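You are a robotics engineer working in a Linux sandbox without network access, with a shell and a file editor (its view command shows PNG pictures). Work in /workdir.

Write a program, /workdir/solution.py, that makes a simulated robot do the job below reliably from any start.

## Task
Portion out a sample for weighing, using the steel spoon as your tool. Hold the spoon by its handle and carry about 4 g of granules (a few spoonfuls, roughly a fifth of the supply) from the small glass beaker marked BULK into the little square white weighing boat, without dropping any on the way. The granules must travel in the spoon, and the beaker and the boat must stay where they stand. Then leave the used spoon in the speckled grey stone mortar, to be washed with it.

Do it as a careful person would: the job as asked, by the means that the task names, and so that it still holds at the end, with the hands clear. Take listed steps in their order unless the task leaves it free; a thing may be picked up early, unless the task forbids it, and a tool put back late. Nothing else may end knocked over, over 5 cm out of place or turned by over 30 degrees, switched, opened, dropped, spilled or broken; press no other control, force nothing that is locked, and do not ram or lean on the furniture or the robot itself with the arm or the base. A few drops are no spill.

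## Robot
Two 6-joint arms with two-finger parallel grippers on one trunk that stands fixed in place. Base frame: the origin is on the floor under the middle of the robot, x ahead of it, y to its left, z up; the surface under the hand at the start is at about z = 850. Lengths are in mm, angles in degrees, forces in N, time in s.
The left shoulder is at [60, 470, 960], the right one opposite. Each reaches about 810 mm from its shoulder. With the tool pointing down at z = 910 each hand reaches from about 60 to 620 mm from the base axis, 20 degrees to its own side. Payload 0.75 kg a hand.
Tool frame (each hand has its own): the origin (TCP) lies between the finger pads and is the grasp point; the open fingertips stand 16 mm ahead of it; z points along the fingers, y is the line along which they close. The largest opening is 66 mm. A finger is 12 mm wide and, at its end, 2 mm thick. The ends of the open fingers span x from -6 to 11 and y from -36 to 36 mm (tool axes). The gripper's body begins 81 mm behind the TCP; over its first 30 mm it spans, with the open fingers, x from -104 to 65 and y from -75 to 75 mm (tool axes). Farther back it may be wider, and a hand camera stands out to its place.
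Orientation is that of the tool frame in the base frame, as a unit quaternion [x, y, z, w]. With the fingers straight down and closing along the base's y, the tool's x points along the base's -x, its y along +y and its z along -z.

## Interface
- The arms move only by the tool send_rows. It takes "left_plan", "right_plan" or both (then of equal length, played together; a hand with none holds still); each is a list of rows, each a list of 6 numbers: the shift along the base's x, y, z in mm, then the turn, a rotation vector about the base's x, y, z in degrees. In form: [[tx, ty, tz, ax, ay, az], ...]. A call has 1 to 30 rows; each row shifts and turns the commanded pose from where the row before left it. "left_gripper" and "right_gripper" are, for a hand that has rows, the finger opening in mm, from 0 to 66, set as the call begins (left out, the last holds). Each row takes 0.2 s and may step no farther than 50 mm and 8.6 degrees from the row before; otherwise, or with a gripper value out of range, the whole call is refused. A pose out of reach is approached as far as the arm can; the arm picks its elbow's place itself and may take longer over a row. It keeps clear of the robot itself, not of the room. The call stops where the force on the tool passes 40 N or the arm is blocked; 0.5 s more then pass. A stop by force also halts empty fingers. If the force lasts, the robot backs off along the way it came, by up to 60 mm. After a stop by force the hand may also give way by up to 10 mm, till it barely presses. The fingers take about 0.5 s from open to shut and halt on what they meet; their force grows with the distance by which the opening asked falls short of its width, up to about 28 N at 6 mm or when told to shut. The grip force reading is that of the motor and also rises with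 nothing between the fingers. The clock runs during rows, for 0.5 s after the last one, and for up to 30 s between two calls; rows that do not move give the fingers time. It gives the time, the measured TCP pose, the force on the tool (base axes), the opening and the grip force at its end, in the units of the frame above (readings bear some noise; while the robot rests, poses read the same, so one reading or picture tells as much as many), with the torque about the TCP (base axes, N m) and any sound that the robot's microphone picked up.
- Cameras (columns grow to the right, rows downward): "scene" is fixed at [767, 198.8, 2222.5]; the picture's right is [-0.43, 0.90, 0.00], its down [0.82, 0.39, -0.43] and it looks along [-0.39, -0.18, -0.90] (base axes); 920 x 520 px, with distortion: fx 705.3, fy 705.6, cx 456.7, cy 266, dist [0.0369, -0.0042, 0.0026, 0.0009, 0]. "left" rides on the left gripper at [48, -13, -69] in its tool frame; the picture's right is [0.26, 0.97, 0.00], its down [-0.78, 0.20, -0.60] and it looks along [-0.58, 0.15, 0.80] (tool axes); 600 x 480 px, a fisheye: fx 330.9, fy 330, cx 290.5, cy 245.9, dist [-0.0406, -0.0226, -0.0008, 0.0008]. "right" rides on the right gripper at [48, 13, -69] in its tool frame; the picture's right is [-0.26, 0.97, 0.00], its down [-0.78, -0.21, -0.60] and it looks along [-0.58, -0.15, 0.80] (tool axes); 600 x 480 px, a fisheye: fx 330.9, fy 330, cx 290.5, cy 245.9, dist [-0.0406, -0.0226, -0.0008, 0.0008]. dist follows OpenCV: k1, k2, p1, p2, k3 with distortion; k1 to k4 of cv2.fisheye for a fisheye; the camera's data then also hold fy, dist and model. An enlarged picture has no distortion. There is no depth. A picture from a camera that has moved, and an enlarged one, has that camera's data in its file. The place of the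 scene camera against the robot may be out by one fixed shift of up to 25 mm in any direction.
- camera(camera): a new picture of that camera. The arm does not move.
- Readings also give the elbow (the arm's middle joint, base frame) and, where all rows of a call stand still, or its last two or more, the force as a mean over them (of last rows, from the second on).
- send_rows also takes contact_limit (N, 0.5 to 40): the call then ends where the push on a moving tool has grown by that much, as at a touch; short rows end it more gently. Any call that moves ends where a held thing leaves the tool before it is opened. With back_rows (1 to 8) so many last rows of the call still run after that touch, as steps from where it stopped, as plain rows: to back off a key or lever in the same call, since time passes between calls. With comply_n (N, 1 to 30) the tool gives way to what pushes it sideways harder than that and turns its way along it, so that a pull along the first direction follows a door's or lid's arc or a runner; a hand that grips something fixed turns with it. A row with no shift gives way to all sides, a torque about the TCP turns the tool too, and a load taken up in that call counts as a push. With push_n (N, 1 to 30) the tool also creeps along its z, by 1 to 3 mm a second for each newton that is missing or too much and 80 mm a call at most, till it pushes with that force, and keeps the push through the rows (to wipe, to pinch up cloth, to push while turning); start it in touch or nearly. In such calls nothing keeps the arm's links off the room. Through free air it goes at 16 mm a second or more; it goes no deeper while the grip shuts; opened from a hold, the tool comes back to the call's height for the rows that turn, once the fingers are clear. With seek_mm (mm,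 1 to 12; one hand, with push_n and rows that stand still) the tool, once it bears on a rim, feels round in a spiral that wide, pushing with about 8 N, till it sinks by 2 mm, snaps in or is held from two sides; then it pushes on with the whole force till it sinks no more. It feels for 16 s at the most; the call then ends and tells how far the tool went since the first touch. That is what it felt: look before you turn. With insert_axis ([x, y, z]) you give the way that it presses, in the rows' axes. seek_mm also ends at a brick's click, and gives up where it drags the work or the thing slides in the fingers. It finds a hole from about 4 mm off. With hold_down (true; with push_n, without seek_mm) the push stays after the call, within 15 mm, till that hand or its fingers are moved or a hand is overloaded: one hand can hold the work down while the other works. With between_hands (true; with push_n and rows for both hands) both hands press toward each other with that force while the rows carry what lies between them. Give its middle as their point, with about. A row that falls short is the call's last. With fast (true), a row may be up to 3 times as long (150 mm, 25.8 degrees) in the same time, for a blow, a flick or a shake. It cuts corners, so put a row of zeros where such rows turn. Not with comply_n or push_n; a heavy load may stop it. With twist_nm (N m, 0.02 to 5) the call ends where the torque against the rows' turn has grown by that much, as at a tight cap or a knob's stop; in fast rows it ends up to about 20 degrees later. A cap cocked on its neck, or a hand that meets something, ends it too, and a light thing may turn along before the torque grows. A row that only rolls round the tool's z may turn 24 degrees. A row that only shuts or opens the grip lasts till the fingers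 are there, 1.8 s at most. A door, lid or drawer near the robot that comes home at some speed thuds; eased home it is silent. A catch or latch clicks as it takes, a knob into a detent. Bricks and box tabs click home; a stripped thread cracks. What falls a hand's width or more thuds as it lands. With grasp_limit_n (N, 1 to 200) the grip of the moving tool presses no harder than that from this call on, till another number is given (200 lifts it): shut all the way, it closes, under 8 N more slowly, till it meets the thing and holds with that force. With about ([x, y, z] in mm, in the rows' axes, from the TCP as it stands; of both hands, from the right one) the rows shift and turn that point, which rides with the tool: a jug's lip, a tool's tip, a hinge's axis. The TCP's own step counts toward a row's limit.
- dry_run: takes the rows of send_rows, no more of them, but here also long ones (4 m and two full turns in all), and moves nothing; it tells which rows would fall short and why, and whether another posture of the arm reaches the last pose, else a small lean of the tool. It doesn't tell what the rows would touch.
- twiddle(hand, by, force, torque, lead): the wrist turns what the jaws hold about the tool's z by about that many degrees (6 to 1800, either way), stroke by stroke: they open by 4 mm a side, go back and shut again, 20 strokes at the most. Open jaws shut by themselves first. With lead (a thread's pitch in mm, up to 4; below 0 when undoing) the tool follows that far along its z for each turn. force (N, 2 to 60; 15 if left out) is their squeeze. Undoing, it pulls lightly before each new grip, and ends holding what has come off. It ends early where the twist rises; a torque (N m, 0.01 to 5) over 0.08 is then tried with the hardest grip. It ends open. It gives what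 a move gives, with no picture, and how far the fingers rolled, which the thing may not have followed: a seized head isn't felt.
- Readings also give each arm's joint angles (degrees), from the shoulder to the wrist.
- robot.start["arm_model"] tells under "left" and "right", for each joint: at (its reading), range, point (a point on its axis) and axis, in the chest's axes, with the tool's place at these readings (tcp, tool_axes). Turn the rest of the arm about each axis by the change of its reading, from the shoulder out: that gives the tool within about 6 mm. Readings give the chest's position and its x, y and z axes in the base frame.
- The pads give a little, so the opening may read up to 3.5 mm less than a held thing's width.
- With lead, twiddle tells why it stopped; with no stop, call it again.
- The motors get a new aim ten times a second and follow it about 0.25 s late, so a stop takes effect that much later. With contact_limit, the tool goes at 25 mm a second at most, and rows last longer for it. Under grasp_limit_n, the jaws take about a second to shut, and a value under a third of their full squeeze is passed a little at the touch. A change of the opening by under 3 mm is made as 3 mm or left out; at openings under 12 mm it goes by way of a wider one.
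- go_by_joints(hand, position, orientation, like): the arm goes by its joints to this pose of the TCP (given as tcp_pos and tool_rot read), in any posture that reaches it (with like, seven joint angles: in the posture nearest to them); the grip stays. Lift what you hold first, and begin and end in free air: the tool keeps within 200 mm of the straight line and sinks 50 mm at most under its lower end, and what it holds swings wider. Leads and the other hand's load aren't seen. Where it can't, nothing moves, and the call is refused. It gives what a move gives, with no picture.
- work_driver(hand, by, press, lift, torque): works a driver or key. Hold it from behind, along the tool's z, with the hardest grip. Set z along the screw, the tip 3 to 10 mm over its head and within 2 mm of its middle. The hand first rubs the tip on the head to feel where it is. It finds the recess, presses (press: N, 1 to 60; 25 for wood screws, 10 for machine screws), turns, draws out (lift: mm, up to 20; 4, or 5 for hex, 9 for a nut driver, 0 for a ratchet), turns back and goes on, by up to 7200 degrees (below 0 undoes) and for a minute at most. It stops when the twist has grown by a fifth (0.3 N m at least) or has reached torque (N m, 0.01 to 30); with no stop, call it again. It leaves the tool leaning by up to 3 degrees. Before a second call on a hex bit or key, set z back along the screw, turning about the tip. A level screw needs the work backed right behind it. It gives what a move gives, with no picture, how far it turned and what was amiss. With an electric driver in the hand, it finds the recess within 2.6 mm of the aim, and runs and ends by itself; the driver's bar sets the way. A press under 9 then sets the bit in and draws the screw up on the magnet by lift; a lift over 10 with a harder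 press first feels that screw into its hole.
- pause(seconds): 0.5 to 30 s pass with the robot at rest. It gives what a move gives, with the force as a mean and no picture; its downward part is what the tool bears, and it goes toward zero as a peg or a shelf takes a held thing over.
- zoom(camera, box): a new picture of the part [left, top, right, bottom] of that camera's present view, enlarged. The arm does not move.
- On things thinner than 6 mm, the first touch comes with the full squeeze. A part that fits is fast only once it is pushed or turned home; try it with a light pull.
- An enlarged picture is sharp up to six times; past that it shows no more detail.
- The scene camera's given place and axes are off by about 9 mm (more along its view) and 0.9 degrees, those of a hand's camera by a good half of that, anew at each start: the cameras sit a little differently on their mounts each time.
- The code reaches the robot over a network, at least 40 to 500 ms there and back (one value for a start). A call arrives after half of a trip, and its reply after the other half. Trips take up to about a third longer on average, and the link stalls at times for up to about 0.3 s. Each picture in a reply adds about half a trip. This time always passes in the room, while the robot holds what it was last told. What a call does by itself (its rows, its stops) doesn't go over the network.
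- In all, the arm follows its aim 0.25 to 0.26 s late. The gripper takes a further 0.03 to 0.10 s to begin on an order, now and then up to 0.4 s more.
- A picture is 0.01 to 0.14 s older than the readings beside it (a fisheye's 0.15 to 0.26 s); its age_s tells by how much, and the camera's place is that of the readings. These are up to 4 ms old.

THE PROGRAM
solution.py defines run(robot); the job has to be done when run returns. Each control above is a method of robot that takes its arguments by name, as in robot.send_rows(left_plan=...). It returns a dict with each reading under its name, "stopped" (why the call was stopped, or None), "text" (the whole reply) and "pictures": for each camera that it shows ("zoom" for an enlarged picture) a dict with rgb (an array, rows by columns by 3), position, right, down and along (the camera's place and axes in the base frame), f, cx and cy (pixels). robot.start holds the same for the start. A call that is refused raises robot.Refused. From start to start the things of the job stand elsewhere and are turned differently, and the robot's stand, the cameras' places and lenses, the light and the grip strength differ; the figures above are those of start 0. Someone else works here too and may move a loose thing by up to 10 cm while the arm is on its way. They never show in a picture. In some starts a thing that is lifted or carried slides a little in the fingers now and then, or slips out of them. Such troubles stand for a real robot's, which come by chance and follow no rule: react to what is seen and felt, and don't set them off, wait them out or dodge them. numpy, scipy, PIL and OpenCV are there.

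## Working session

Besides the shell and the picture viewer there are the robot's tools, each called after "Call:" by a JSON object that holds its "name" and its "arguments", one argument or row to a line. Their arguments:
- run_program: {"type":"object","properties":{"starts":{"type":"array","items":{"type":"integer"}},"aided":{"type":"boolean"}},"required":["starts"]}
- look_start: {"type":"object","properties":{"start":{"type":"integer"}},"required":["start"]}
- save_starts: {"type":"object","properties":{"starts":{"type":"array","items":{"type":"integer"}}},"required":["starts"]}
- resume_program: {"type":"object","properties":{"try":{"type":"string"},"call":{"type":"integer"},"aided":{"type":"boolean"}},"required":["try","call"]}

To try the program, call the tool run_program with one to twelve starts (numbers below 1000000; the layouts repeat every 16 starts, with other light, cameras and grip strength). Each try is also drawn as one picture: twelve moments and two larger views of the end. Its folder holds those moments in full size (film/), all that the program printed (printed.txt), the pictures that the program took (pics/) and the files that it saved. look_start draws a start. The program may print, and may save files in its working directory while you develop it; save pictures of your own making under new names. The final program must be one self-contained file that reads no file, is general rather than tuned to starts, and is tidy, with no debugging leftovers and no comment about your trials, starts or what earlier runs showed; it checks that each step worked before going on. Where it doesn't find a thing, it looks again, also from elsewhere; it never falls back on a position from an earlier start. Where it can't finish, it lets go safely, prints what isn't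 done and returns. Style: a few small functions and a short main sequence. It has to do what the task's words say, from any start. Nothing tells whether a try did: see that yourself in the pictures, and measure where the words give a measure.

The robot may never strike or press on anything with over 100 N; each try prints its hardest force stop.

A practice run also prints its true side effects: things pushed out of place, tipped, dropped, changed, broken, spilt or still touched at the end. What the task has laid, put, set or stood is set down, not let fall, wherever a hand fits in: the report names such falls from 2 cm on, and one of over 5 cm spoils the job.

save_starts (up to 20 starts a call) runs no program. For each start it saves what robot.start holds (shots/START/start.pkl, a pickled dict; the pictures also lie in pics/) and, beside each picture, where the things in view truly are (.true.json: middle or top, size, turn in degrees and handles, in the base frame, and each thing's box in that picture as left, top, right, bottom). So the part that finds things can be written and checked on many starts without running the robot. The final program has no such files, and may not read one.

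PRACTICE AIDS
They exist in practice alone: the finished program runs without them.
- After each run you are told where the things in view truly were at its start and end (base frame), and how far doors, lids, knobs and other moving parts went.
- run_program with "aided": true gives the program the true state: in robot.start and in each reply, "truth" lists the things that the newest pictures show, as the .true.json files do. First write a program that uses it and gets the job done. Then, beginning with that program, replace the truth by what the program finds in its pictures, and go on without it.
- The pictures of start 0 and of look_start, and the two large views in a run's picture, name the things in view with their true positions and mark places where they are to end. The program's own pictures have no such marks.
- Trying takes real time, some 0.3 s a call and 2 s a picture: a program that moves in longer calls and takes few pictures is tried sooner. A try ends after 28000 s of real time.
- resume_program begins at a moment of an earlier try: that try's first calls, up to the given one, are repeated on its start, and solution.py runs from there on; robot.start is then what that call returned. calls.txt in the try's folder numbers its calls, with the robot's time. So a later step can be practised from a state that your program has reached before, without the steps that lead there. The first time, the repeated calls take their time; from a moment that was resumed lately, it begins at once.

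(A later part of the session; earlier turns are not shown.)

```bash
cd /workdir && cat src/e_bench.py src/f_spoon.py
```

```text
WORK_CENTRE, WORK_HALF = np.array([400.0, -80.0, TABLE]), (200, 470)
PARKED, LEFT_PARKED = pose([250, -560, 1130], pointing(155, 90)), pose([300, 560, 1130], pointing(200, 90))
BETWEEN_FINGERS, BESIDE_SPOON = [(-0.33, -0.1, 0.94)], [(-0.2, 0.22, 0.95), (-0.2, -0.42, 0.88)]
HAND_POINTS = np.array([[x, y * w, z] for z in (-81, -111, -150) for y in (-1, -0.5, 0, 0.5, 1)
                        for x, w in ((-104, 45), (-75, 50), (-45, 60), (-15, 75), (15, 75), (40, 55), (65, 35))]
                       + [[x, 13 + y, -62] for x in (35, 65) for y in (-18, 18)], float)
FINGER_POINTS = np.array([[x, y * np.interp(-z, (-14, 0, 20, 60), (5, 8, 15, 40)), z] for z in range(14, -65, -6)
                          for x in np.interp(-z, (-14, -6, 60), (0.3, 1, 2.6)) * np.array([-6, 9])
                          for y in (-1, -0.5, 0, 0.5, 1)])
SPOON_POINTS = np.vstack([OUTLINES['spoon'][0][::4], [[-5, 0, -4.8], [-12, 0, -7.6], [-23, 0, -9.3], [-34, 0, -7.2]],
                          [[x, y, -5.5] for x in (-14, -23, -32) for y in (-8, 8)]])


class Bench:
    """Where the things of the job stand, and how high the bench is built up everywhere else."""

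    def __init__(self, robot):
        self.robot, self.at, self.z, self.shift = robot, {}, TABLE, np.zeros(3)
        self.clutter = self.empty_mortar = None

    def overhead(self, at=None, half=None):
        """A picture from the scene camera: the whole of it, or enlarged on what lies within half of a point."""
        if at is None:
            view = View(self.robot.camera(camera='scene')['pictures']['scene'])
        else:
            view = enlarged(self.robot, 'scene', View(self.robot.start['pictures']['scene']), at - self.shift, half)
        view.frame[:3, 3] += self.shift
        return view

    def note_clutter(self, view):
        """Takes everything bright or coloured that isn't part of the job for a tall thing."""
        view.frame = pose(self.shift) @ view.given
        image, points = view.from_above(np.array([460.0, -100.0, TABLE]), (300, 640), 4, view.rgb)
        grey = image.mean(2)
        marked = (grey > 2.5 * np.median(grey[60:-60, 30:-30])) | (np.ptp(image, axis=2) > 40)
        for name, radius in (('boat', 60), ('beaker', 55), ('mortar', 105)):
            marked &= norm(points[..., :2] - self.at[name][:2, 3], axis=2) > radius
        marked = cv2.morphologyEx(marked.astype(np.uint8), cv2.MORPH_OPEN, np.ones((5, 5), np.uint8))
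        _, blobs = cv2.connectedComponents(marked)
        marked[np.isin(blobs, blobs[:, :12])] = 0
        self.clutter = cKDTree(points[::3, ::3][marked[::3, ::3] > 0][:, :2])

    def height(self, points, margin=12, but=()):
        """The height of what stands within margin of each point."""
        x = points[:, 0]
        height = np.where((x < 185) | (x > 640), 50.0, 0)
        if self.clutter is not None:
            height[np.isfinite(self.clutter.query(points[:, :2], distance_upper_bound=margin + 12)[0])] = 92
        for name, radius, top in (('boat', 41, BOAT_HEIGHT), ('beaker', 29, BEAKER_HEIGHT),
                                  ('mortar', MORTAR_RADIUS, MORTAR_HEIGHT)):
            if name not in but and name in self.at:
                near = norm(points[:, :2] - self.at[name][:2, 3], axis=1) < radius + margin
                height = np.maximum(height, near * top)
        return self.z + height

    def room(self, tools, points, **options):
        """The least gap between points of the tool and what stands below them."""
        placed = np.vstack([apply(tool, points) for tool in tools])
        return (placed[:, 2] - self.height(placed, **options)).min()


def slack(tools):
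    """How many degrees the joints stay inside their ranges along a run of poses."""
    q = np.array([inverse(tool) for tool in tools])
    if len(q) > 1 and np.abs(np.diff(q, axis=0)).max() > 90:
        return -90
    return min((q - JOINT_LOW).min(), (JOINT_HIGH - q).min())


def carried(arm):
    """Points of the hand and of what it holds."""
    return np.vstack([HAND_POINTS, FINGER_POINTS] + ([] if arm.hold is None else [apply(arm.hold, SPOON_POINTS)]))


def raised(tool, by):
    return pose(UP * by) @ tool


def travel(arm, bench, tool, **options):
    """Goes to a pose by the lowest arch that keeps the hand and its load off everything."""
    points, start = carried(arm), forward(arm.goal)

    def lifted(end, level):
        rise = max(0, bench.z + level - apply(end, points)[:, 2].min())
        return [inverse(step, least_bend=24) for step in between(end, raised(end, rise), 25, 5)]

    for level in (0, 50, 85, 110, 140, 180, 220):
        up, down = lifted(start, level), lifted(tool, level)[::-1] + [inverse(tool)]
        over = by_joints(up[-1], down[0])
        ends = min(bench.room([start], points), bench.room([tool], points))
        if bench.room([forward(q) for q in over], points, margin=20) >= min(15, ends + 10 * (level > 0)):
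            break
    return arm.play(up + over + down[1:], **options)


def viewpoints(bench, arm, target, distance, rays=BETWEEN_FINGERS, pitches=(50, 75, 100, 125)):
    """Free tool poses from which the hand's camera has a point along one of some rays in the tool's axes."""
    found, points = [], carried(arm)
    for ray, pitch, heading in product(rays, pitches, range(0, 360, 15)):
        axes = pointing(heading, pitch)
        tool = pose(target - axes @ (arm.mount[:3, 3] + distance * np.array(ray) / norm(ray)), axes)
        if slack([tool]) > 0 and bench.room([tool], points, margin=30) > 25:
            found.append(tool)
    if not found:
        raise Trouble('found no place to look from')
    return found


def nearest(arm, tools):
    return sorted(tools, key=lambda tool: norm(inverse(tool) - arm.goal))


def spot_anywhere(arm, bench, name):
    """Yields likely places of a thing: from overhead, then from the hand's camera at several places."""
    travel(arm, bench, PARKED)
    score, frame, _ = SPOTTERS[name](bench.overhead(), WORK_CENTRE, WORK_HALF)
    if score > 1:
        yield frame
    for y in (-330, -130, 60):
        place = np.array([380.0, y, bench.z])
        travel(arm, bench, nearest(arm, viewpoints(bench, arm, place, 330, pitches=(55, 70, 90)))[0], rest=2)
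        score, frame, _ = SPOTTERS[name](arm.look(), place, (170, 200))
        if score > 1:
            yield frame


def measure_place(arm, bench, name):
    """Measures where a thing stands. Returns the picture of it; None where it isn't at its place."""
    view = arm.look(bench.at[name][:3, 3], 85 if name == 'mortar' else 42)
    frame, share = fit_outline([view], name, bench.at[name], [6, 6, 0.2, 0.1, 0.1, 5],
                               (14, 9, 5, 3, 2) if name == 'mortar' else (8, 5, 3, 1.5, 1))
    say(name, (frame - bench.at[name])[:3, 3], round(share, 2), thing(name) and thing(name)['centre'])  # DEV
    keep(name, view, frame)  # DEV
    if share < 0.55:
        return None
    bench.at[name] = pose(frame[:3, 3], rz(azimuth(frame[:3, 0])))
    return view


def locate(arm, bench, name, tool_for):
    """Looks at a thing from the pose that tool_for gives; searches for it where it has been moved."""
    for guess in chain([bench.at[name]], spot_anywhere(arm, bench, name)):
        bench.at[name] = guess
        travel(arm, bench, tool_for(), rest=2)
        view = measure_place(arm, bench, name)
        if view is not None:
            return view
    raise Trouble(f'the {name} was not found')


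def survey(arm, bench):
    """Finds the beaker, the boat and the mortar, and calibrates the arm and its camera on the first two."""
    arm.reset('left', LEFT_PARKED)
    arm.reset('right', PARKED)
    overhead = bench.overhead()
    for name in ('beaker', 'boat', 'mortar'):
        score, frame, _ = SPOTTERS[name](overhead, WORK_CENTRE, WORK_HALF)
        bench.at[name] = frame if score > 1 else next(spot_anywhere(arm, bench, name))
    rough = {name: bench.at[name][:3, 3].copy() for name in ('beaker', 'boat')}
    middle, apart = np.mean(list(rough.values()), 0), norm(rough['beaker'] - rough['boat'])
    tools = sorted(viewpoints(bench, arm, middle, max(230, 1.3 * apart)), key=lambda tool: inverse(tool)[5])
    sightings, places = [], rough
    for k in np.linspace(0, len(tools) - 1, 9).round().astype(int):
        travel(arm, bench, pose(np.mean(list(places.values()), 0) - middle) @ tools[k], rest=2)
        view = arm.look()
        for name in places:
            seen = sight(view, name, places[name], 60 if sightings else 90)
            sightings += [] if seen is None else [(view.angles, name, seen)]
        if sightings:
            zero, arm.mount, places, errors = adjust(arm.given_mount, sightings, rough)
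            arm.zero, arm.goal = zero, arm.goal + zero - arm.zero
    say('calibration', len(sightings), arm.zero, (arm.mount - arm.given_mount)[:3, 3], *places.values(), errors.max().round(1))  # DEV
    if len(sightings) < 11 or np.percentile(errors, 85) > 1.5:
        raise Trouble('could not calibrate the hand on the beaker and the boat')
    bench.z = places['boat'][2] - BOAT_HEIGHT
    bench.shift = np.mean([places[name] - rough[name] for name in places], 0)
    bench.at['mortar'][:3, 3] += bench.shift
    for name in places:
        bench.at[name][:3, 3] = places[name]
    bench.note_clutter(overhead)
    bench.empty_mortar = bench.overhead(bench.at['mortar'][:3, 3], 80)


MIDDLE, PINCH = np.array([-70.0, 0, 0]), np.array([-92.0, 0, -3.3])
WORK_PITCH = 54
GRASPS = [(WORK_PITCH, 0), (70, 0), (90, 0), (90, 180), (70, 180), (54, 180)]


def grasp_of(spoon, pitch, heading=0):
    """The tool pose that takes the lying spoon by the edges of its handle."""
    axes = pointing(heading, pitch)
    return spoon @ pose(PINCH - 12 * axes[:, 2], axes)


def can_grasp(bench, tool, spare=2):
    way = [raised(tool, by) for by in (0, 30, 60, 90)]
    return (slack(way) > spare - 2 and bench.room(way, HAND_POINTS, margin=6 + 2 * spare) > 3 + spare
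            and bench.room(way, FINGER_POINTS * [1, 1.3, 1], margin=6 + 2 * spare) > -8 + spare)


def lying_spoon(arm, bench, near, half):
    """The pose of the spoon on the bench, as the hand's camera shows it; None where it isn't seen."""
    guess = spot_spoon(arm.look(), near, half)[1]
    guess[2, 3] = bench.z + SPOON_DEPTH
    view = arm.look(apply(guess, MIDDLE), 85)
    fits = [fit_outline([view], 'spoon', start, [6, 6, 0.15, 12, 0.1, 5], (8, 5, 3, 1.5, 0.8), MIDDLE - UP * 9)
            for start in (guess, guess @ pose(2 * MIDDLE, rz(180)))]
    spoon, share = max(fits, key=lambda fit: fit[1])
    say('lying', apply(spoon, MIDDLE), angles(spoon), round(share, 2), true_spoon())  # DEV
    keep('lying', view, spoon)  # DEV
    return spoon if share > 0.52 else None


def find_spoon(arm, bench):
    for guess in spot_anywhere(arm, bench, 'spoon'):
        middle = apply(guess, MIDDLE)
        travel(arm, bench, nearest(arm, viewpoints(bench, arm, middle, 180, pitches=(55, 70)))[0], rest=2, grip=66)
        spoon = lying_spoon(arm, bench, middle, 50)
        if spoon is not None:
            return spoon
    raise Trouble('the spoon was not found on the bench')


def measure_hold(arm):
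    """Measures how the spoon sits in the fingers and tells whether that worked; arm.hold is None once it is gone."""
    view = arm.look(apply(arm.tool @ arm.hold, [-40, 0, 0]), 45)
    fits = []
    for slide, dip in ((0, 0), (-7, 0), (7, 0), (0, 7), (0, -7), (0, 16), (14, 0), (-14, 0)):
        guess = view.tool @ arm.hold @ pose(PINCH + [slide, 0, 0], ry(dip)) @ pose(-PINCH)
        fits.append(fit_outline([view], 'spoon', guess, [5, 1, 0.6, 10, 4, 2], pivot=PINCH))
        if fits[-1][1] > 0.75:
            break
    spoon, share = max(fits, key=lambda fit: fit[1])
    say('held', len(fits), round(share, 2), 'open', arm.opening, 'pinch', apply(inv(view.tool) @ spoon, PINCH), angles(pose([0, 0, 0], pointing(0, WORK_PITCH)) @ inv(view.tool) @ spoon), 'mid', apply(spoon, MIDDLE - 2.3 * UP), angles(spoon), true_spoon())  # DEV
    keep('held', view, spoon)  # DEV
    if share > 0.55:
        arm.hold = inv(view.tool) @ spoon
    elif arm.opening < 1:
        arm.hold = None
    return share > 0.55


def check_hold(arm):
    measure_hold(arm)
    if arm.hold is None:
        raise Trouble('the spoon has left the fingers')


def lower(arm, tool):
    """Lowers the hand to a pose, and a little further, till it rests on the bench."""
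    arm.settle(raised(tool, 8))
    for height in (3, 1, 0, -1, -2, -3, -4):
        if arm.line([raised(tool, height)], mm=3, touching=True)[2] > 1.1 and height < 1 or arm.stopped:
            break
    say('touch', height, (arm.tool - tool)[:3, 3], arm.stopped, arm.force)  # DEV


def take(arm, bench, spoon, grasp):
    """Takes the lying spoon and lifts it; arm.hold stays None where it doesn't come along."""
    travel(arm, bench, raised(grasp_of(spoon, *grasp), 60), rest=2, grip=66)
    spoon = lying_spoon(arm, bench, apply(spoon, MIDDLE), 12)
    if spoon is None or not can_grasp(bench, grasp_of(spoon, *grasp), spare=0):
        return
    tool = grasp_of(spoon, *grasp)
    arm.line([raised(tool, 25)], grip=24)
    lower(arm, tool)
    arm.grip(0, rows=4)
    say('shut', grasp, arm.opening, (arm.tool - tool)[:3, 3], true_spoon())  # DEV
    if arm.opening > 4.5:
        arm.hold = inv(arm.tool) @ spoon
    else:
        arm.grip(24)
    arm.line([raised(tool, 15)], mm=5, touching=True)
    arm.line([raised(tool, 60)], rest=2)


def lay_down(arm, bench):
    """Lays the spoon on a free part of the bench, so that the working grasp fits there."""
    spoons = [pose([x, y, bench.z + SPOON_DEPTH], rz(yaw)) @ pose(-MIDDLE)
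              for x in range(290, 480, 35) for y in range(-480, -140, 35) for yaw in range(0, 360, 20)]
    for tool in nearest(arm, [spoon @ inv(arm.hold) for spoon in spoons]):
        spoon = tool @ arm.hold
        working = grasp_of(spoon, WORK_PITCH)
        if (slack([working]) > 15 and slack([tool]) > 5 and can_grasp(bench, tool)
                and bench.room([spoon], SPOON_POINTS, margin=40) > -1
                and bench.room([working], HAND_POINTS, margin=30) > 5):
            travel(arm, bench, raised(tool, 30))
            lower(arm, tool)
            arm.grip(24)
            arm.hold = None
            arm.line([raised(tool, 15)], mm=5, touching=True)
            arm.line([raised(tool, 60)], rest=2, grip=66)
            return spoon
    raise Trouble('found no free place for the spoon')


def sits_well(arm):
    """Whether the spoon is held by its handle's edges, at about the working place and angle."""
    if arm.hold is None or not measure_hold(arm):
        return False
    off = inv(grasp_of(np.eye(4), WORK_PITCH) @ arm.hold)
    slide, twist = (apply(off, PINCH) - PINCH)[0], np.abs(turn_of(off[:3, :3]))
    return arm.opening > 4.5 and -14 < slide < 5 and (twist < [8, 12, 6]).all()


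def pick_up(arm, bench):
    """Ends with the spoon in the working grasp; moves it first where that grasp doesn't fit."""
    spoon = None
    for _ in range(10):
        if arm.hold is not None:
            spoon = lay_down(arm, bench)
        if spoon is None:
            spoon = find_spoon(arm, bench)
        grasp = next((grasp for grasp in GRASPS if can_grasp(bench, grasp_of(spoon, *grasp))), None)
        if grasp is None:
            raise Trouble('the spoon lies where the hand has no room')
        take(arm, bench, spoon, grasp)
        spoon = None
        if grasp == GRASPS[0] and sits_well(arm):
            return
    raise Trouble('the spoon could not be picked up')
```

```bash
cd /workdir && cat src/g_portion.py src/h_heap.py
```

```text
BOWL, BOWL_HALF, CARRY = np.array([-22.0, 0, 0]), np.array([22, 14.4]), 104.0
# The tip's way through the beaker: ahead of its axis, above the bench, and the spoon's pitch.
ENTER = [(16, CARRY, 0), (14, 84, 14), (11, 68, 36), (6, 54, 56), (2, 42, 68)]
DIG = [(0, 22, 72), (0, 8, 72), (11, 8, 65), (17.5, 9, 60), (21, 12, 57), (23, 20, 51.5)]
LIFT = [(23, 28, 46), (23, 36, 39.5), (23, 44, 32.5), (23, 52, 25), (23, 60, 16.5), (22, 68, 9), (20, 78, 3)]
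SETTLE = [(17, 96, -8), (15, 114, -23), (16, CARRY, 0)]
# Pitches and rolls at which the bowl is empty.
TIPPED = list(product((60, 70, 80), (90, -90)))


def foot(bench, name):
    return pose(np.r_[bench.at[name][:2, 3], bench.z])


def scoop_way(bench, heading, drift, steps=ENTER + DIG + LIFT + SETTLE, reach=23):
    """The spoon's poses while scooping; its heading drifts with its pitch."""
    return [foot(bench, 'beaker') @ pose(UP * height, rz(heading + drift * (1 - pitch / 72)))
            @ pose([ahead * reach / 23, 0, 0], ry(pitch)) for ahead, height, pitch in steps]


def pour_way(bench, heading, drift, pitch, roll, aim=(0, 0, 0)):
    """The spoon's poses from level above the boat to tipped, with the bowl's low lip just over the boat's floor."""
    way = []
    for above, dip, part in ((CARRY - 29, 0, 0), (18, 4, 0), (0, 14, 0), (0, 14, 0.2), (0, 14, 0.4), (0, 14, 0.7), (0, 14, 1)):
        axes = rz(heading + drift * part) @ ry(dip + (pitch - dip) * part) @ rx(roll * part)
        down = -axes[2, :2] * BOWL_HALF
        lip = BOWL + [8, 0, 0] + np.r_[down * BOWL_HALF * (0.7, 1.3), 0] / np.hypot(norm(down), 6)
        spoon = pose(aim - axes @ lip, axes)
        points = apply(spoon, SPOON_POINTS)
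        floor = np.interp(norm(points[:, :2], axis=1), (14, 23), (12, 21))
        way.append(foot(bench, 'boat') @ raised(spoon, above + aim[2] + (floor - points[:, 2]).max()))
    return way


def carry_way(start, end):
    """Level poses of the spoon, with its bowl on a straight line."""
    return [step @ pose(-BOWL) for step in between(start @ pose(BOWL), end @ pose(BOWL), 20, 8)]


def tools_for(arm, spoons):
    grasp = inv(arm.hold)
    return [spoon @ grasp for spoon in spoons]


def merit(arm, bench, spoons):
    """Positive where the arm can take the spoon through these poses; the more room, the higher."""
    tools = tools_for(arm, spoons)
    joints = slack(tools)
    if joints < 0:
        return joints
    rooms = (bench.room(tools, HAND_POINTS) - 8, bench.room(tools, FINGER_POINTS, but=['beaker']),
             bench.room(spoons, SPOON_POINTS, margin=4, but=['beaker', 'boat']) * 4)
    return min(joints, 15, *rooms) + joints / 20


def plan_round(arm, bench):
    """The ways of scooping and of pouring that suit the arm best."""
    def usable(way_of, choices):
        ways = [(choice, way_of(bench, *choice)) for choice in choices]
        rated = [(merit(arm, bench, way), choice, way) for choice, way in ways]
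        return [(rating - abs(choice[1]) / 15, choice, way) for rating, choice, way in rated if rating > 0]

    scoops = usable(scoop_way, product(range(0, 360, 10), (0, -20, 20, -40, 40, -60, 60)))
    pours = usable(pour_way, [(*a, *b) for a, b in product(product(range(0, 360, 10), (0, -30, 30)), TIPPED)])
    pairs = [(min(a[0], b[0]) + (a[0] + b[0]) / 10 - 2 * norm(a[2][-1][:3, 0] - b[2][0][:3, 0]), a, b)
             for a, b in product(scoops, pours)]
    for _, scoop, pour in sorted(pairs, key=lambda pair: -pair[0]):
        if merit(arm, bench, carry_way(scoop[2][-1], pour[2][0])) > 3:
            say('plan', scoop[1], pour[1], np.array([scoop[0], pour[0], merit(arm, bench, carry_way(scoop[2][-1], pour[2][0]))]), len(scoops), len(pours))  # DEV
            return scoop[1], pour[1]
    say(len(scoops), len(pours))  # DEV
    raise Trouble('found no way from the beaker to the boat')


def scoop(arm, bench, plan, reach):
    """Takes a spoonful along the beaker's far wall and lets it settle. Returns how far that pushed the beaker."""
    def way(steps):
        return tools_for(arm, scoop_way(bench, *plan, steps, reach))

    locate(arm, bench, 'beaker', lambda: way(ENTER)[0])
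    before = bench.at['beaker']
    check_hold(arm)
    arm.line(way(ENTER), mm=8, degrees=5)
    arm.settle(way(ENTER)[-1])
    if measure_place(arm, bench, 'beaker') is None:
        raise Trouble('the spoon is not in the beaker')
    misses = []
    for steps in (DIG[:2], DIG[2:4], DIG[4:], LIFT[:3], LIFT[3:]):
        arm.line(way(steps), mm=4, degrees=3)
        misses.append(rz(-plan[0]) @ ((arm.tool - way(steps)[-1]) @ arm.hold)[:3, 3])  # DEV
    say('misses', *misses)  # DEV
    arm.line(way(SETTLE[:2]), mm=6, degrees=3, rest=3)
    arm.line(way(SETTLE[2:]), mm=6, degrees=3, rest=2)
    measure_place(arm, bench, 'beaker')
    return (rz(-plan[0]) @ (bench.at['beaker'] - before)[:3, 3])[0]


def overturned(arm, bench, spoon):
    """The tipped spoon turned about its tip so that the bowl faces down, as far as the arm allows."""
    twists = sorted(product(range(-16, 17, 8), repeat=3), key=norm)
    spoons = [pose(spoon[:3, 3], turn(twist) @ spoon[:3, :3]) for twist in twists]
    spoons.sort(key=lambda turned: max(turned[2, 2], -0.3))
    return next((turned for turned in spoons if merit(arm, bench, [spoon, turned]) > 3), spoon)


def deliver(arm, bench, plan, aim):
    """Carries the spoonful level to the boat and tips it in; False where the boat isn't there."""
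    def way():
        return pour_way(bench, *plan, aim)

    arm.line(tools_for(arm, carry_way(forward(arm.goal) @ arm.hold, way()[0])), mm=10, degrees=3, rest=2)
    check_hold(arm)
    if measure_place(arm, bench, 'boat') is None:
        return False
    tools = tools_for(arm, way())
    arm.line(tools[:2], mm=6, degrees=3)
    arm.line(tools[2:3], mm=4, degrees=3)
    arm.line(tools[3:], mm=3, degrees=4, rest=3)
    lifted = raised(way()[-1], 12)
    arm.line(tools_for(arm, [lifted, overturned(arm, bench, lifted)]), mm=5, degrees=5, rest=3)
    say('over', np.degrees(np.arccos((arm.tool @ arm.hold)[2, 2])).round())  # DEV
    arm.line([raised(tool, 25) for tool in tools[:1:-1]] + tools[:1], mm=12)
    return True


def put_back(arm, bench, plan):
    """Tips what the spoon holds back into the beaker."""
    way = scoop_way(bench, *plan, ENTER)
    arm.line(tools_for(arm, carry_way(forward(arm.goal) @ arm.hold, way[0]) + way + way[::-1]), mm=8, degrees=4)


BOAT_FLOOR, HEAP_PER_GRAM = -14.0, 1240.0   # mm from the rim; cubic mm of heaped granules


def boat_views(arm, bench):
    """Three pictures of the boat from places well apart, with their cameras in the boat's own frame."""
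    views, eyes = [], []

    def apart(tool):
        return min([75] + [norm((tool @ arm.mount)[:3, 3] - eye) for eye in eyes])

    def next_place():
        centre = bench.at['boat'][:3, 3]
        tools = viewpoints(bench, arm, centre, 205, BESIDE_SPOON, (WORK_PITCH, 66))
        return max(nearest(arm, tools), key=apart)

    for _ in range(3):
        view = locate(arm, bench, 'boat', next_place)
        eyes.append(view.frame[:3, 3])
        view.frame = inv(bench.at['boat']) @ view.frame
        views.append(view)
        KEEP.pop(); keep('count', view)  # DEV
    return views


def grain_detail(view):
    """The shading inside the boat's rim that is about as fine as the granules."""
    size, grey = view.lens['f'] / norm(view.frame[:3, 3]), np.log(view.grey + 10)
    inside = cv2.fillPoly(np.zeros_like(grey), [view.project(0.86 * OUTLINES['boat'][0]).astype(np.int32)], 1)
    return (gaussian_filter(grey, 0.25 * size) - gaussian_filter(grey, 1.1 * size)) * inside


def heap_in(views, step=1 / 3):
    """The heap's volume and middle. Its top lies where the views agree, as far as there is shade between granules."""
    x, y = stencil(24, step)
    details, levels = [grain_detail(view) for view in views], np.arange(BOAT_FLOOR + 1, -3, 0.25)

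    def seen_at(z):
        points = np.stack(np.broadcast_arrays(x, y, z), -1)
        return np.array([view.sample(view.project(points), detail) for view, detail in zip(views, details)])

    def agreement(layers):
        layers = layers / np.sqrt(gaussian_filter(layers**2, (0, 3, 3)) + 1e-4)
        return gaussian_filter(layers.sum(0)**2 - (layers**2).sum(0), 4.5) / 6

    scores = np.array([agreement(seen_at(z)) for z in levels])
    top = levels[scores.argmax(0)]
    shade = -seen_at(top).mean(0)
    gaps = (shade > max(0.012, 0.2 * np.percentile(shade, 98))) & (gaussian_filter(scores.max(0), 8) > 0.25)
    covered = cv2.morphologyEx(np.pad(gaps, 10).astype(np.uint8), cv2.MORPH_CLOSE, disc(13))
    volumes = cv2.erode(covered, disc(3))[10:-10, 10:-10] * (top - BOAT_FLOOR) * step**2
    return volumes.sum(), np.array([(volumes * x).sum(), (volumes * y).sum(), 0]) / (volumes.sum() + 200)


def weigh(arm, bench):
    """The grams in the boat, and how far their middle lies from the boat's."""
    volume, middle = heap_in(boat_views(arm, bench))
    return volume / HEAP_PER_GRAM, bench.at['boat'][:3, :3] @ middle
```

```bash
cd /workdir && cat src/i_mortar.py src/j_main.py build.py devhead.py devend.py rep.py
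```

```text
# The mortar's surface: distances from its axis, and heights above the bench.
MORTAR_SURFACE = (0, 30, 34, 41, 47.5, 49, 51, 65, 66), (21, 21, 23, 32, 41, 53, 91, 91, 0)
OPEN_FINGER_POINTS = FINGER_POINTS + np.sign(FINGER_POINTS) * [0, 7, 0]


def over_mortar(bench, points, margin):
    """The least height of points above the mortar, with its wall taken thicker by margin."""
    radius = norm(points[:, :2] - bench.at['mortar'][:2, 3], axis=1)
    radius += np.clip(58 - radius, -margin, margin)
    return (points[:, 2] - bench.z - np.interp(radius, *MORTAR_SURFACE)).min()


def mortar_way(arm, bench):
    """Tool poses above the mortar, with the spoon as low in it as can be, and drawn back from there."""
    ways, hand = [], np.vstack([HAND_POINTS, OPEN_FINGER_POINTS])
    inward = rz(azimuth(SHOULDER - bench.at['mortar'][:3, 3]))[:, 0]
    for heading, pitch, roll, ahead in product(range(0, 360, 10), (48, 56, 64, 72), range(-150, 151, 30), (0, 12, 24)):
        spoon = foot(bench, 'mortar') @ pose(np.zeros(3), rz(heading)) @ pose([ahead, 0, 0], ry(pitch) @ rx(roll))
        spoon = raised(spoon, 1 - over_mortar(bench, apply(spoon, SPOON_POINTS), 2))
        tool = spoon @ inv(arm.hold)
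        back = tool @ pose([0, 0, -35])
        tools = [pose(inward * 20 + UP * 80) @ tool, raised(tool, 35), tool, back, raised(back, 40)]
        joints = slack(tools)
        if joints > 0 and over_mortar(bench, apply(tool, hand), 4) > 3 and bench.room(tools, hand, but=['mortar']) > 10:
            ways.append((apply(spoon, MIDDLE)[2] + abs(roll) / 12 - min(joints, 10), tools))
            ways[-1] += ((heading, pitch, roll, ahead), np.array([apply(spoon, MIDDLE)[2] - bench.z, spoon[2, 3] - bench.z, joints]))  # DEV
    if not ways:
        raise Trouble('found no way into the mortar')
    say('mortar way', len(ways), *min(ways, key=lambda way: way[0])[2:])  # DEV
    return min(ways, key=lambda way: way[0])[1]


def above_mortar(arm, bench):
    centre = bench.at['mortar'][:3, 3]
    tools = viewpoints(bench, arm, centre, 230, BESIDE_SPOON[:1], (35, 45, 55, 65, 75))
    return min(tools, key=lambda tool: norm((tool @ arm.mount)[:2, 3] - centre[:2]) + norm(inverse(tool) - arm.goal) / 3)


def leave_in_mortar(arm, bench):
    """Stands the spoon in the mortar, lets go and draws back."""
    locate(arm, bench, 'mortar', lambda: above_mortar(arm, bench))
    above, near, inside, back, clear = mortar_way(arm, bench)
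    travel(arm, bench, above)
    arm.line([near, raised(inside, 12)], mm=10)
    arm.settle(raised(inside, 6))
    arm.line([inside], mm=3, touching=True)
    say('inside', (arm.tool - inside)[:3, 3], true_spoon())  # DEV
    arm.grip(20, rows=5)
    say('open', true_spoon())  # DEV
    arm.hold = None
    arm.line([back], mm=5, touching=True)
    arm.line([clear], rest=2)
    say('left', true_spoon(), thing('mortar') and thing('mortar')['centre'])  # DEV


def in_mortar(arm, bench):
    """Whether something has come to lie in the mortar, as the scene camera shows it with the arms parked."""
    travel(arm, bench, PARKED, rest=2)
    centre = bench.at['mortar'][:3, 3] - 20 * UP
    (before, points), (after, _) = (view.from_above(centre, 55, 1) for view in (bench.empty_mortar, bench.overhead(centre, 80)))
    change = np.log((after + 10) / (before + 10))
    changed = np.abs(gaussian_filter(change - gaussian_filter(change, 7), 0.7)) > 0.08
    say('changed', changed[norm(points - centre, axis=2) < 55].sum())  # DEV
    keep('m1', bench.overhead(centre, 90), centre)  # DEV
    return changed[norm(points - centre, axis=2) < 55].sum() > 250


ENOUGH, WANTED = 3.8, 4.15   # grams


def portion(arm, bench):
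    """Carries spoonfuls to the boat till it holds enough."""
    reach, aim = 22.5, np.zeros(3)
    for _ in range(12):
        grams, middle = weigh(arm, bench)
        print(f'the boat holds about {grams:.1f} g')
        say('grams', round(grams, 2), middle, 'reach', round(reach, 1))  # DEV
        if grams >= ENOUGH:
            return
        if not sits_well(arm):
            pick_up(arm, bench)
        scooping, pouring = plan_round(arm, bench)
        pushed = scoop(arm, bench, scooping, reach - np.interp(WANTED - grams, (0.35, 0.8), (1.4, 0)))
        say('pushed', round(pushed, 1))  # DEV
        reach = np.clip(reach + np.clip(1.2 - pushed, -1.2, 0.6), 21, 24)
        aim = np.r_[np.clip(aim / 2 - middle, -6, 6)[:2], grams / 2]
        if not deliver(arm, bench, pouring, aim):
            put_back(arm, bench, scooping)
    raise Trouble('the boat does not hold enough')


def stow(arm, bench):
    """Leaves the spoon in the mortar."""
    if not sits_well(arm):
        pick_up(arm, bench)
    leave_in_mortar(arm, bench)
    if not in_mortar(arm, bench):
        raise Trouble('the spoon is not in the mortar')


def back_off(arm, bench):
    """Lifts the hand clear of everything and sees whether it still holds the spoon."""
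    rise = bench.z + MORTAR_HEIGHT + 15 - apply(arm.tool, carried(arm))[:, 2].min()
    arm.goal = arm.q
    arm.line([raised(arm.tool, max(rise, 1))], mm=8, rest=2, touching=True)
    if arm.hold is not None:
        measure_hold(arm)


def attempt(step, arm, bench, tries):
    for _ in range(tries):
        try:
            step(arm, bench)
            return True
        except Trouble as trouble:
            print(f'{step.__name__}: {trouble}')
        try:
            back_off(arm, bench)
        except Trouble as trouble:
            print(f'back_off: {trouble}')
    return False


def withdraw(arm, bench):
    if arm.hold is not None:
        lay_down(arm, bench)
    travel(arm, bench, PARKED, grip=66)


def run(robot):
    robot = Spy(robot)  # DEV
    arm, bench = Arm(robot), Bench(robot)
    found = attempt(survey, arm, bench, 3)
    portioned = found and attempt(portion, arm, bench, 4)
    stowed = found and attempt(stow, arm, bench, 3)
    if not stowed:
        attempt(withdraw, arm, bench, 2)
    if not portioned:
        print('Not done: the boat does not hold about 4 g of granules.')
    if not stowed:
        print('Not done: the spoon is not in the mortar.')
    finish(robot, arm, bench)  # DEV
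import glob,sys
src=''.join(open(f).read() for f in sorted(glob.glob('/workdir/src/*.py')))
mode=sys.argv[1]
if mode=='final':
    src=''.join(l for l in src.splitlines(True) if not l.rstrip().endswith('# DEV'))
else:
    src=open('/workdir/devhead.py').read()+src+open('/workdir/devdump.py').read()+open('/workdir/devend.py').read()+f'DUMP={mode=="dump"}\n'
    if len(sys.argv)>2:src+=open(sys.argv[2]).read()
open('/workdir/solution.py','w').write(src)
compile(src,'solution.py','exec')
import pickle as _pk, numpy as _np, time as _time
_np.set_printoptions(precision=1, suppress=True, linewidth=200)
LOG = []; KEEP = []; LAST = {}
def say(*a):
    with open('say.txt','a') as f: print(LAST.get('n',0), *a, file=f)
def thing(name):
    return LAST.get(name)
def true_spoon():
    t = thing('spoon')
    return '' if t is None else f"| true {[int(c) for c in t['centre']]} {t['yaw']} {t['tilt']}"
def angles(F):
    return Rotation.from_matrix(F[:3, :3]).as_euler('ZYX', degrees=True)
class Spy:
    def __init__(s, r): s._r = r; s.start = r.start; s.Refused = r.Refused; s._note(r.start)
    def _note(s, out):
        for t in out.get('truth', []):
            for k in ('spoon', 'beaker', 'boat', 'mortar'):
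                if k in t['name']: LAST[k] = t
        return out
    def __getattr__(s, k):
        def call(**kw):
            LAST['n'] = LAST.get('n', 0) + 1
            return s._note(getattr(s._r, k)(**kw))
        return call
def dump(**kw): _pk.dump(dict(views=KEEP, log=LOG, **kw), open('log.pkl', 'wb'))
def keep(n, v, *m): KEEP.append((n, v.lens, v.tool, v.frame, getattr(v, 'opening', 0), *m))
def finish(robot,arm,bench):
    try:
        if 'boat' in bench.at:keep('sall',bench.overhead((bench.at['boat']+bench.at['beaker'])[:3,3]/2,240))
        if DUMP:dump_boat(robot,arm,bench)
    except Trouble as e:print(e)
    dump(at=bench.at,z=bench.z)
exec(open('dev.py').read())
import re
runs=sorted(glob.glob(f'runs/{sys.argv[1]}_start*'),key=lambda r:int(r.split('start')[1]));crops=[]
for r in runs:
    L=open(r+'/say.txt').read().splitlines();g=lambda k:[l.split() for l in L if l.split()[1]==k]
    H=[(l.split()[0],float(l.split()[3]),np.array([float(x) for x in re.findall(r'-?\d+\.\d*',l[l.index('pinch'):l.index('mid')])])) for l in L if l.split()[1]=='held']
    jumps=[f"{b[0]}:{b[1]}{(b[2]-a[2]).round(1)}" for a,b in zip(H,H[1:]) if (np.abs(b[2]-a[2])>[1.5,1,1.5,1.5,2,4]).any()]
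    d,V=views_of(r[5:]);v=[v for n,v in V if n=='sall'];S=[]
    if v:S=[p for p in strays(v[0],d['at'],d['z']) if v[0].from_above(p,22,1)[0].astype(float).std()<.3*np.median(v[0].from_above(p,22,1)[0])+8 and (v[0].from_above(p,22,1)[0]>np.median(v[0].from_above(p,22,1)[0])*1.5+15).sum()<70];crops+=[cv2.putText(v[0].from_above(p,30,.6,v[0].rgb)[0].copy(),r.split('start')[1],(2,12),0,.4,(255,255,0)) for p in S]
    print(r[5:],'g',[x[2] for x in g('grams')][1:],'push',[x[2] for x in g('pushed')],'over',min([x[2] for x in g('over')] or [0]),'takes',len(g('shut')),'minshare',min([h[1] for h in H] or [0]),'chg',[x[2] for x in g('changed')],'stops',len(g('STOP')),'strays',len(S),*jumps)
if crops:save('v/a.png',grid(crops,12))
```

```bash
cd /workdir && ls runs | tail -20 && cat runs/029_start111*/printed.txt && cat runs/029_start111*/say.txt | cut -c1-220
```

```text
027_start38
027_start39
028_start100
028_start101
028_start102
028_start103
028_start104
028_start105
028_start106
028_start107
029_start108
029_start109
029_start110
029_start111
029_start112
029_start113
029_start114
029_start115
029_start121
029_start123
the boat holds about 0.0 g
the boat holds about 1.2 g
the boat holds about 2.1 g
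portion: stopped in row 3 (right hand): the force on the tool passed its limit at 40 N (the readings are from after the stop); the commanded pose is now the measured one
the boat holds about 2.1 g
the boat holds about 2.4 g
the boat holds about 2.6 g
the boat holds about 2.9 g
the boat holds about 3.1 g
the boat holds about 3.3 g
the boat holds about 3.2 g
the boat holds about 4.2 g
stow: stopped in row 4 (right hand): the force on the tool passed its limit at 40 N (the readings are from after the stop); the commanded pose is now the measured one
stow: stopped in row 8 (right hand): the force on the tool passed its limit at 40 N (the readings are from after the stop); the commanded pose is now the measured one
stow: the arm fell short of its goal
Not done: the spoon is not in the mortar.
22 calibration 18 [ 0.   0.   0.3 -1.8  1.4 -2.4] [-3.1  0.1 -3. ] [ 361.6 -130.8  921.2] [479.3  31.9 864.7] 0.4
25 boat [-0.7 -0.4 -0.4] 0.87 None
27 boat [ 1.3 -0.5 -0.3] 0.95 None
30 boat [-1.   0.9 -0.2] 0.97 None
30 grams 0.0 [0. 0. 0.] reach 22.5
36 lying [ 346.5 -255.2  857.9] [-100.4    0.    -2.2] 0.91 
39 lying [ 346.3 -255.2  858. ] [-100.3   -0.    -2.2] 0.92 
49 touch -3 [ 0.4  0.2 -1. ] None [ 1.8 -0.4 12.9]
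50 shut (90, 0) 6.1 [ 0.1 -0.4 -0.9] 
59 touch -2 [-0.3  0.4 -0.6] None [ 1.3  1.5 11.4]
65 lying [ 393.8 -304.7  858. ] [-120.3    0.    -0.1] 0.93 
73 touch -2 [-0.3 -0.6 -0.7] None [-16.3  -9.1   7.3]
74 shut (54, 0) 6.1 [-0.4 -0.2 -0.3] 
77 held 1 0.9 open 6.1 pinch [ 1.4  0.9 13. ] [-0.8 -1.2 -1.4] mid [ 393.3 -304.9  916.8] [-121.5   -1.3   -1.4] 
77 plan (110, 0) (100, 0, 70, -90) [15.8 15.8 16. ] 50 49
79 beaker [ 0.3 -0.4  0.3] 0.71 None
80 held 8 0.73 open 6.1 pinch [ 1.3  0.9 13. ] [-1.  -1.2 -1.5] mid [ 378.8 -182.3  947.4] [109.5   0.1   0.1] 
85 beaker [0.  1.  0.1] 0.98 None
90 misses [0.2 0.1 0.2] [-1.5 -0.3  0. ] [ 1.   0.2 -0.8] [0.2 0.5 0.1] [ 0.4  0.6 -1.6]
93 beaker [-1.7  2.2  0.3] 0.76 None
93 pushed 3.6
95 held 1 0.8 open 6.1 pinch [ 1.4  1.  12.9] [-0.9 -0.6 -0.4] mid [486.6 -22.2 950.3] [100.2   0.6   1.5] 
96 boat [ 0.4 -0.2 -0. ] 0.78 None
101 over 107.0
104 boat [ 0.8 -0.1  0. ] 0.97 None
106 boat [-1.9 -0.3 -0. ] 0.99 None
109 boat [ 1.7  1.2 -0.1] 1.0 None
109 grams 1.24 [-6.9  1.5  0. ] reach 21.3
110 held 1 0.91 open 6.1 pinch [ 1.3  1.1 12.6] [-1.1 -0.5 -0.7] mid [410.9  -6.5 942.4] [-30.7   0.1  -0.2] 
110 plan (110, 0) (100, 0, 70, -90) [15.9 15.8 16.1] 49 44
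113 beaker [ 0.2 -0.2  0. ] 0.71 None
114 held 8 0.72 open 6.1 pinch [ 1.1  1.1 12.6] [-1.1 -0.4  0.2] mid [ 377.3 -179.1  952.1] [109.5   0.2   0.4] 
118 beaker [-0.1  1.1  0. ] 0.97 None
123 misses [ 1.6 -0.7  2.1] [-1.9 -0.4 -0.6] [-0.8  0.5 -0.2] [ 0.2 -0.7  0.3] [ 0.3 -0.2 -0.3]
126 beaker [-0.3  0.   0.1] 0.76 None
126 pushed 1.1
128 held 1 0.75 open 6.1 pinch [ 1.1  1.1 12.6] [-1.  -0.3  0.5] mid [494.3 -23.7 950.7] [100.4   0.1   0.9] 
129 boat [-0.8 -0.5 -0. ] 0.81 None
134 over 107.0
137 boat [ 1.1 -0.4  0.1] 1.0 None
139 boat [-1.9 -0.  -0.1] 1.0 None
142 boat [ 1.9  1.1 -0.1] 1.0 None
142 grams 2.09 [-4.4 -1.8  0. ] reach 21.4
143 held 1 0.95 open 6.1 pinch [ 1.1  1.1 12.4] [-1.   0.1 -0.1] mid [409.   -8.9 939.7] [-30.4   0.8  -0.7] 
143 plan (110, 0) (100, 0, 70, -90) [15.9 15.9 16.1] 49 45
144 STOP stopped in row 3 (right hand): the force on the tool passed its limit at 40 N (the readings are from after the stop); the commanded pose is now the measured one
146 held 1 0.91 open 6.1 pinch [ 1.3  1.2 12.2] [-0.9  0.5  0.3] mid [408.1 -15.9 958.2] [-30.3   0.4  -0.4] 
148 boat [-0.4 -0.2 -0.1] 1.0 None
150 boat [-0.6 -0.4  0. ] 0.99 None
152 boat [ 0.7 -1.2  0.1] 0.96 None
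152 grams 2.05 [-4.9 -1.9  0. ] reach 22.5
153 held 1 0.82 open 6.1 pinch [ 0.9  1.1 12.1] [-1.1  0.1  2.4] mid [422.3  70.9 964.5] [29.1 13.   3.1] 
153 plan (110, 0) (100, 0, 80, -90) [16.  16.  16.3] 51 52
156 beaker [ 0.1 -0.3  0. ] 0.72 None
157 held 8 0.67 open 6.1 pinch [ 1.3  1.3 12.8] [-0.8  0.4 -1.3] mid [ 375.4 -179.7  954.6] [110.3   1.   -2.1] 
163 beaker [-0.6  2.  -0. ] 0.91 None
168 misses [1.5 3.3 0.3] [-0.9  1.2  0.6] [-0.5  1.8 -0.2] [-1.7  0.9 -0.9] [-1.3  4.4 -3.2]
171 beaker [-0.9 -1.5  0.1] 0.74 None
171 pushed 1.0
173 held 1 0.77 open 6.1 pinch [ 0.8  1.1 12.3] [-0.9  0.5  1.2] mid [492.6 -20.  948.2] [100.   -0.2   3.7] 
174 boat [-0.8  0.8  0.1] 0.86 None
179 over 105.0
182 boat [ 0.8 -0.   0.1] 0.97 None
184 boat [-1.7 -0.1 -0.1] 1.0 None
187 boat [ 1.7  1.  -0.1] 1.0 None
187 grams 2.4 [-4.6 -0.2  0. ] reach 22.7
188 held 1 0.88 open 5.9 pinch [ 0.5  1.2 12.2] [-0.8  0.6  1.1] mid [412.1  -4.6 940.8] [-28.2   0.6   2.1] 
188 plan (110, 0) (100, 0, 80, -90) [16.  15.9 16.2] 52 53
191 beaker [-0.2 -0.5 -0. ] 0.71 None
192 held 8 0.68 open 6.1 pinch [ 0.3  1.3 12.3] [-0.7  0.6  1.9] mid [ 371.9 -180.7  946.1] [109.8   0.5   2.1] 
198 beaker [-0.2  1.9 -0. ] 0.95 None
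203 misses [2.8 2.1 0.2] [0.4 1.7 2. ] [0.5 0.5 1.1] [-0.9  0.3  0.5] [-2.   2.4 -5.2]
206 beaker [ 0.2 -3.3  0.1] 0.73 None
206 pushed -1.3
208 held 2 0.76 open 6.1 pinch [ 0.3  1.2 12.4] [-0.5  0.8  1.8] mid [493.1 -19.5 946.2] [100.2   0.2   1.4] 
209 boat [-0.9 -0.8  0.1] 0.85 None
214 over 104.0
217 boat [1.  0.1 0.2] 0.99 None
219 boat [-1.7 -0.4 -0.1] 1.0 None
222 boat [ 1.4  0.9 -0.1] 0.96 None
222 grams 2.57 [-5.3  0.7  0. ] reach 23.3
223 held 1 0.87 open 6.1 pinch [-0.   1.3 12.1] [-0.4  1.2  0.7] mid [411.2  -6.3 941.5] [-27.8   1.3   1.6] 
223 plan (110, 0) (100, 0, 80, -90) [16.  15.9 16.2] 52 54
226 beaker [-0.3 -0.6 -0. ] 0.71 None
227 held 8 0.7 open 6.1 pinch [-0.4  1.3 12.1] [-0.5  1.1  1.5] mid [ 372.5 -181.   947.9] [109.5   0.3   1.7] 
231 beaker [-0.4  2.1 -0. ] 0.97 None
236 misses [ 2.6  1.9 -0.5] [0.5 1.3 1.7] [-0.3  0.9  0.7] [-0.5  0.5 -0.1] [-2.9  2.1 -4.5]
239 beaker [-0.4 -3.1  0.1] 0.72 None
239 pushed -0.7
241 held 8 0.75 open 6.1 pinch [-0.3  1.2 12.5] [-0.5  1.2  1.4] mid [493.1 -20.  946.8] [100.  -0.   1.] 
242 boat [-0.4 -0.7  0. ] 0.85 None
247 over 105.0
250 boat [ 0.6 -0.   0.1] 0.99 None
252 boat [-1.7 -0.  -0.1] 1.0 None
255 boat [ 1.6  0.6 -0.1] 1.0 None
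255 grams 2.91 [-4.8  1.1  0. ] reach 23.9
256 held 1 0.92 open 6.1 pinch [-0.5  1.3 12.4] [-0.3  1.7 -0.2] mid [410.6  -4.4 941.3] [-27.6   1.6   1.3] 
256 plan (110, 0) (100, 0, 80, -90) [16.  15.9 16.2] 52 46
259 beaker [ 0.1 -0.4 -0. ] 0.69 None
260 held 8 0.75 open 6.1 pinch [-0.9  1.3 12.2] [-0.5  1.6  1.1] mid [ 370.5 -183.3  946.3] [109.8   0.5   2.5] 
263 beaker [-0.5  1.9 -0. ] 0.95 None
268 misses [ 2.8  3.5 -1. ] [-0.8  1.8  0.8] [-1.1  0.9  0.4] [-0.4  1.   0.1] [-2.7  2.8 -4.9]
271 beaker [-1.2 -3.   0.2] 0.72 None
271 pushed -0.5
273 held 1 0.75 open 6.1 pinch [-1.   1.2 12.8] [-0.5  1.4  1.7] mid [493.6 -22.2 947.3] [100.1  -0.1   1.8] 
274 boat [-0.6 -0.6  0. ] 0.82 None
279 over 105.0
282 boat [0.8 0.2 0.1] 0.99 None
284 boat [-1.5 -0.2  0. ] 0.99 None
287 boat [ 1.4  0.8 -0.1] 1.0 None
287 grams 3.13 [-5.   0.8  0. ] reach 24.0
288 held 1 0.89 open 5.9 pinch [-1.7  1.2 12.7] [-0.5  1.7  1.1] mid [409.6  -4.3 938.3] [-27.5   1.4   2.3] 
288 plan (100, 0) (100, 0, 80, -90) [15.8 16.  16.2] 51 55
291 beaker [-0.2 -0.8 -0. ] 0.72 None
292 held 8 0.66 open 5.9 pinch [-1.7  1.2 12.8] [-0.5  1.7  2. ] mid [ 360.  -186.9  945.4] [99.7  0.7  1.8] 
298 beaker [ 0.2  2.1 -0. ] 0.95 None
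303 misses [ 1.9  1.7 -0.9] [1.  1.5 2.5] [-0.1  0.8  0.9] [-1.1  1.3 -0.2] [-3.2  2.9 -3.8]
306 beaker [-1.5  0.6  0.1] 0.72 None
306 pushed 2.9
308 held 8 0.74 open 5.9 pinch [-1.7  1.2 13.2] [-0.4  2.   1.3] mid [493.6 -21.3 947.2] [99.9  0.3  0.5] 
309 boat [-0.7 -0.8  0.1] 0.83 None
314 over 105.0
317 boat [0.9 0.1 0.1] 0.99 None
319 boat [-1.7 -0.1 -0. ] 1.0 None
322 boat [ 1.8  0.8 -0.1] 1.0 None
322 grams 3.29 [-4.5  1.   0. ] reach 22.8
323 held 1 0.89 open 5.9 pinch [-2.2  1.2 13. ] [-0.4  2.3  0.4] mid [410.5  -4.5 939.9] [-28.1   2.1   2. ] 
323 plan (100, 0) (100, 0, 80, -90) [15.8 15.9 16.2] 50 56
326 beaker [ 0.1 -0.5 -0. ] 0.71 None
327 held 8 0.66 open 5.9 pinch [-2.5  1.3 12.9] [-0.5  2.3  0.1] mid [ 358.2 -186.9  946.4] [100.    0.5   0.8] 
333 beaker [-0.2  1.9 -0. ] 0.97 None
338 misses [ 0.8  3.  -1.2] [1.3 2.4 2. ] [0.3 1.2 0.6] [-0.9  1.4 -0.6] [-3.3  2.9 -3.6]
341 beaker [-1.  -3.3  0.1] 0.73 None
341 pushed -1.1
343 held 1 0.76 open 5.9 pinch [-2.3  1.2 13.3] [-0.4  2.7  1.5] mid [493.8 -20.5 947.8] [100.1   0.4   2.4] 
344 boat [-1.1 -0.7  0.1] 0.82 None
349 over 105.0
352 boat [1.  0.1 0.1] 0.97 None
354 boat [-1.6 -0.3 -0. ] 1.0 None
357 boat [ 1.6  0.8 -0.1] 0.99 None
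357 grams 3.23 [-4.3  0.9  0. ] reach 23.4
358 held 1 0.88 open 5.9 pinch [-2.8  1.3 13. ] [-0.4  3.1  0.4] mid [408.9  -4.3 938.6] [-27.6   3.    1.5] 
358 plan (100, 0) (100, 0, 80, -90) [15.8 16.  16.2] 50 56
361 beaker [-0.2 -0.5 -0. ] 0.72 None
362 held 8 0.64 open 5.9 pinch [-3.2  1.3 12.9] [-0.5  2.9 -0.6] mid [ 357.1 -188.9  945.2] [99.7  0.5  0.4] 
366 beaker [-0.1  2.  -0. ] 0.97 None
371 misses [ 1.   3.9 -1.7] [1.4 1.6 1.8] [ 0.3  1.7 -0.1] [-1.1  1.3 -0.6] [-3.   2.3 -5.6]
374 beaker [-1.3 -3.3  0. ] 0.76 None
374 pushed -1.1
376 held 1 0.76 open 5.9 pinch [-3.   1.2 13.5] [-0.4  3.1  1. ] mid [493.2 -21.1 947.9] [100.1   0.1   2.6] 
377 boat [-0.9 -0.7 -0.1] 0.83 None
382 over 105.0
385 boat [0.9 0.4 0.2] 1.0 None
387 boat [-1.6 -0.4 -0. ] 1.0 None
390 boat [ 1.8  0.9 -0.1] 0.97 None
390 grams 4.17 [-5.1  1.2  0. ] reach 24.0
391 held 1 0.91 open 5.9 pinch [-3.4  1.2 13.3] [-0.4  3.6 -0.2] mid [407.5  -4.  938.5] [-27.7   3.5   0.9] 
392 STOP stopped in row 4 (right hand): the force on the tool passed its limit at 40 N (the readings are from after the stop); the commanded pose is now the measured one
394 held 1 0.88 open 5.9 pinch [-3.2  1.3 13.4] [-0.4  3.8 -0.1] mid [405.9   7.2 965.1] [-20.6   4.9  -0.3] 
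395 held 1 0.84 open 5.9 pinch [-3.1  1.3 13.4] [-0.4  3.8  0. ] mid [406.    7.1 965.1] [-20.6   5.   -0.1] 
397 mortar [-1.6 -0.7  0.3] 0.98 None
397 mortar way 257 (140, 56, -60, 24) [80.6 22.6  3.5]
400 STOP stopped in row 8 (right hand): the force on the tool passed its limit at 40 N (the readings are from after the stop); the commanded pose is now the measured one
402 held 8 0.59 open 5.9 pinch [-2.7  1.4 13.7] [-0.2  4.4  2.3] mid [390.4 169.2 993.1] [137.1  56.5 -61.8] 
403 held 8 0.58 open 5.9 pinch [-2.7  1.4 13.9] [-0.2  4.4  3. ] mid [390.3 169.3 992.9] [137.1  56.4 -61. ] 
406 held 8 0.69 open 5.9 pinch [-3.7  1.3 13.3] [-0.6  4.6  0.7] mid [ 329.1  112.4 1009.6] [104.3   5.3   0.6] 
415 touch -1 [ 0.8 -0.1  0.7] None [11.1  2.3  7.3]
```

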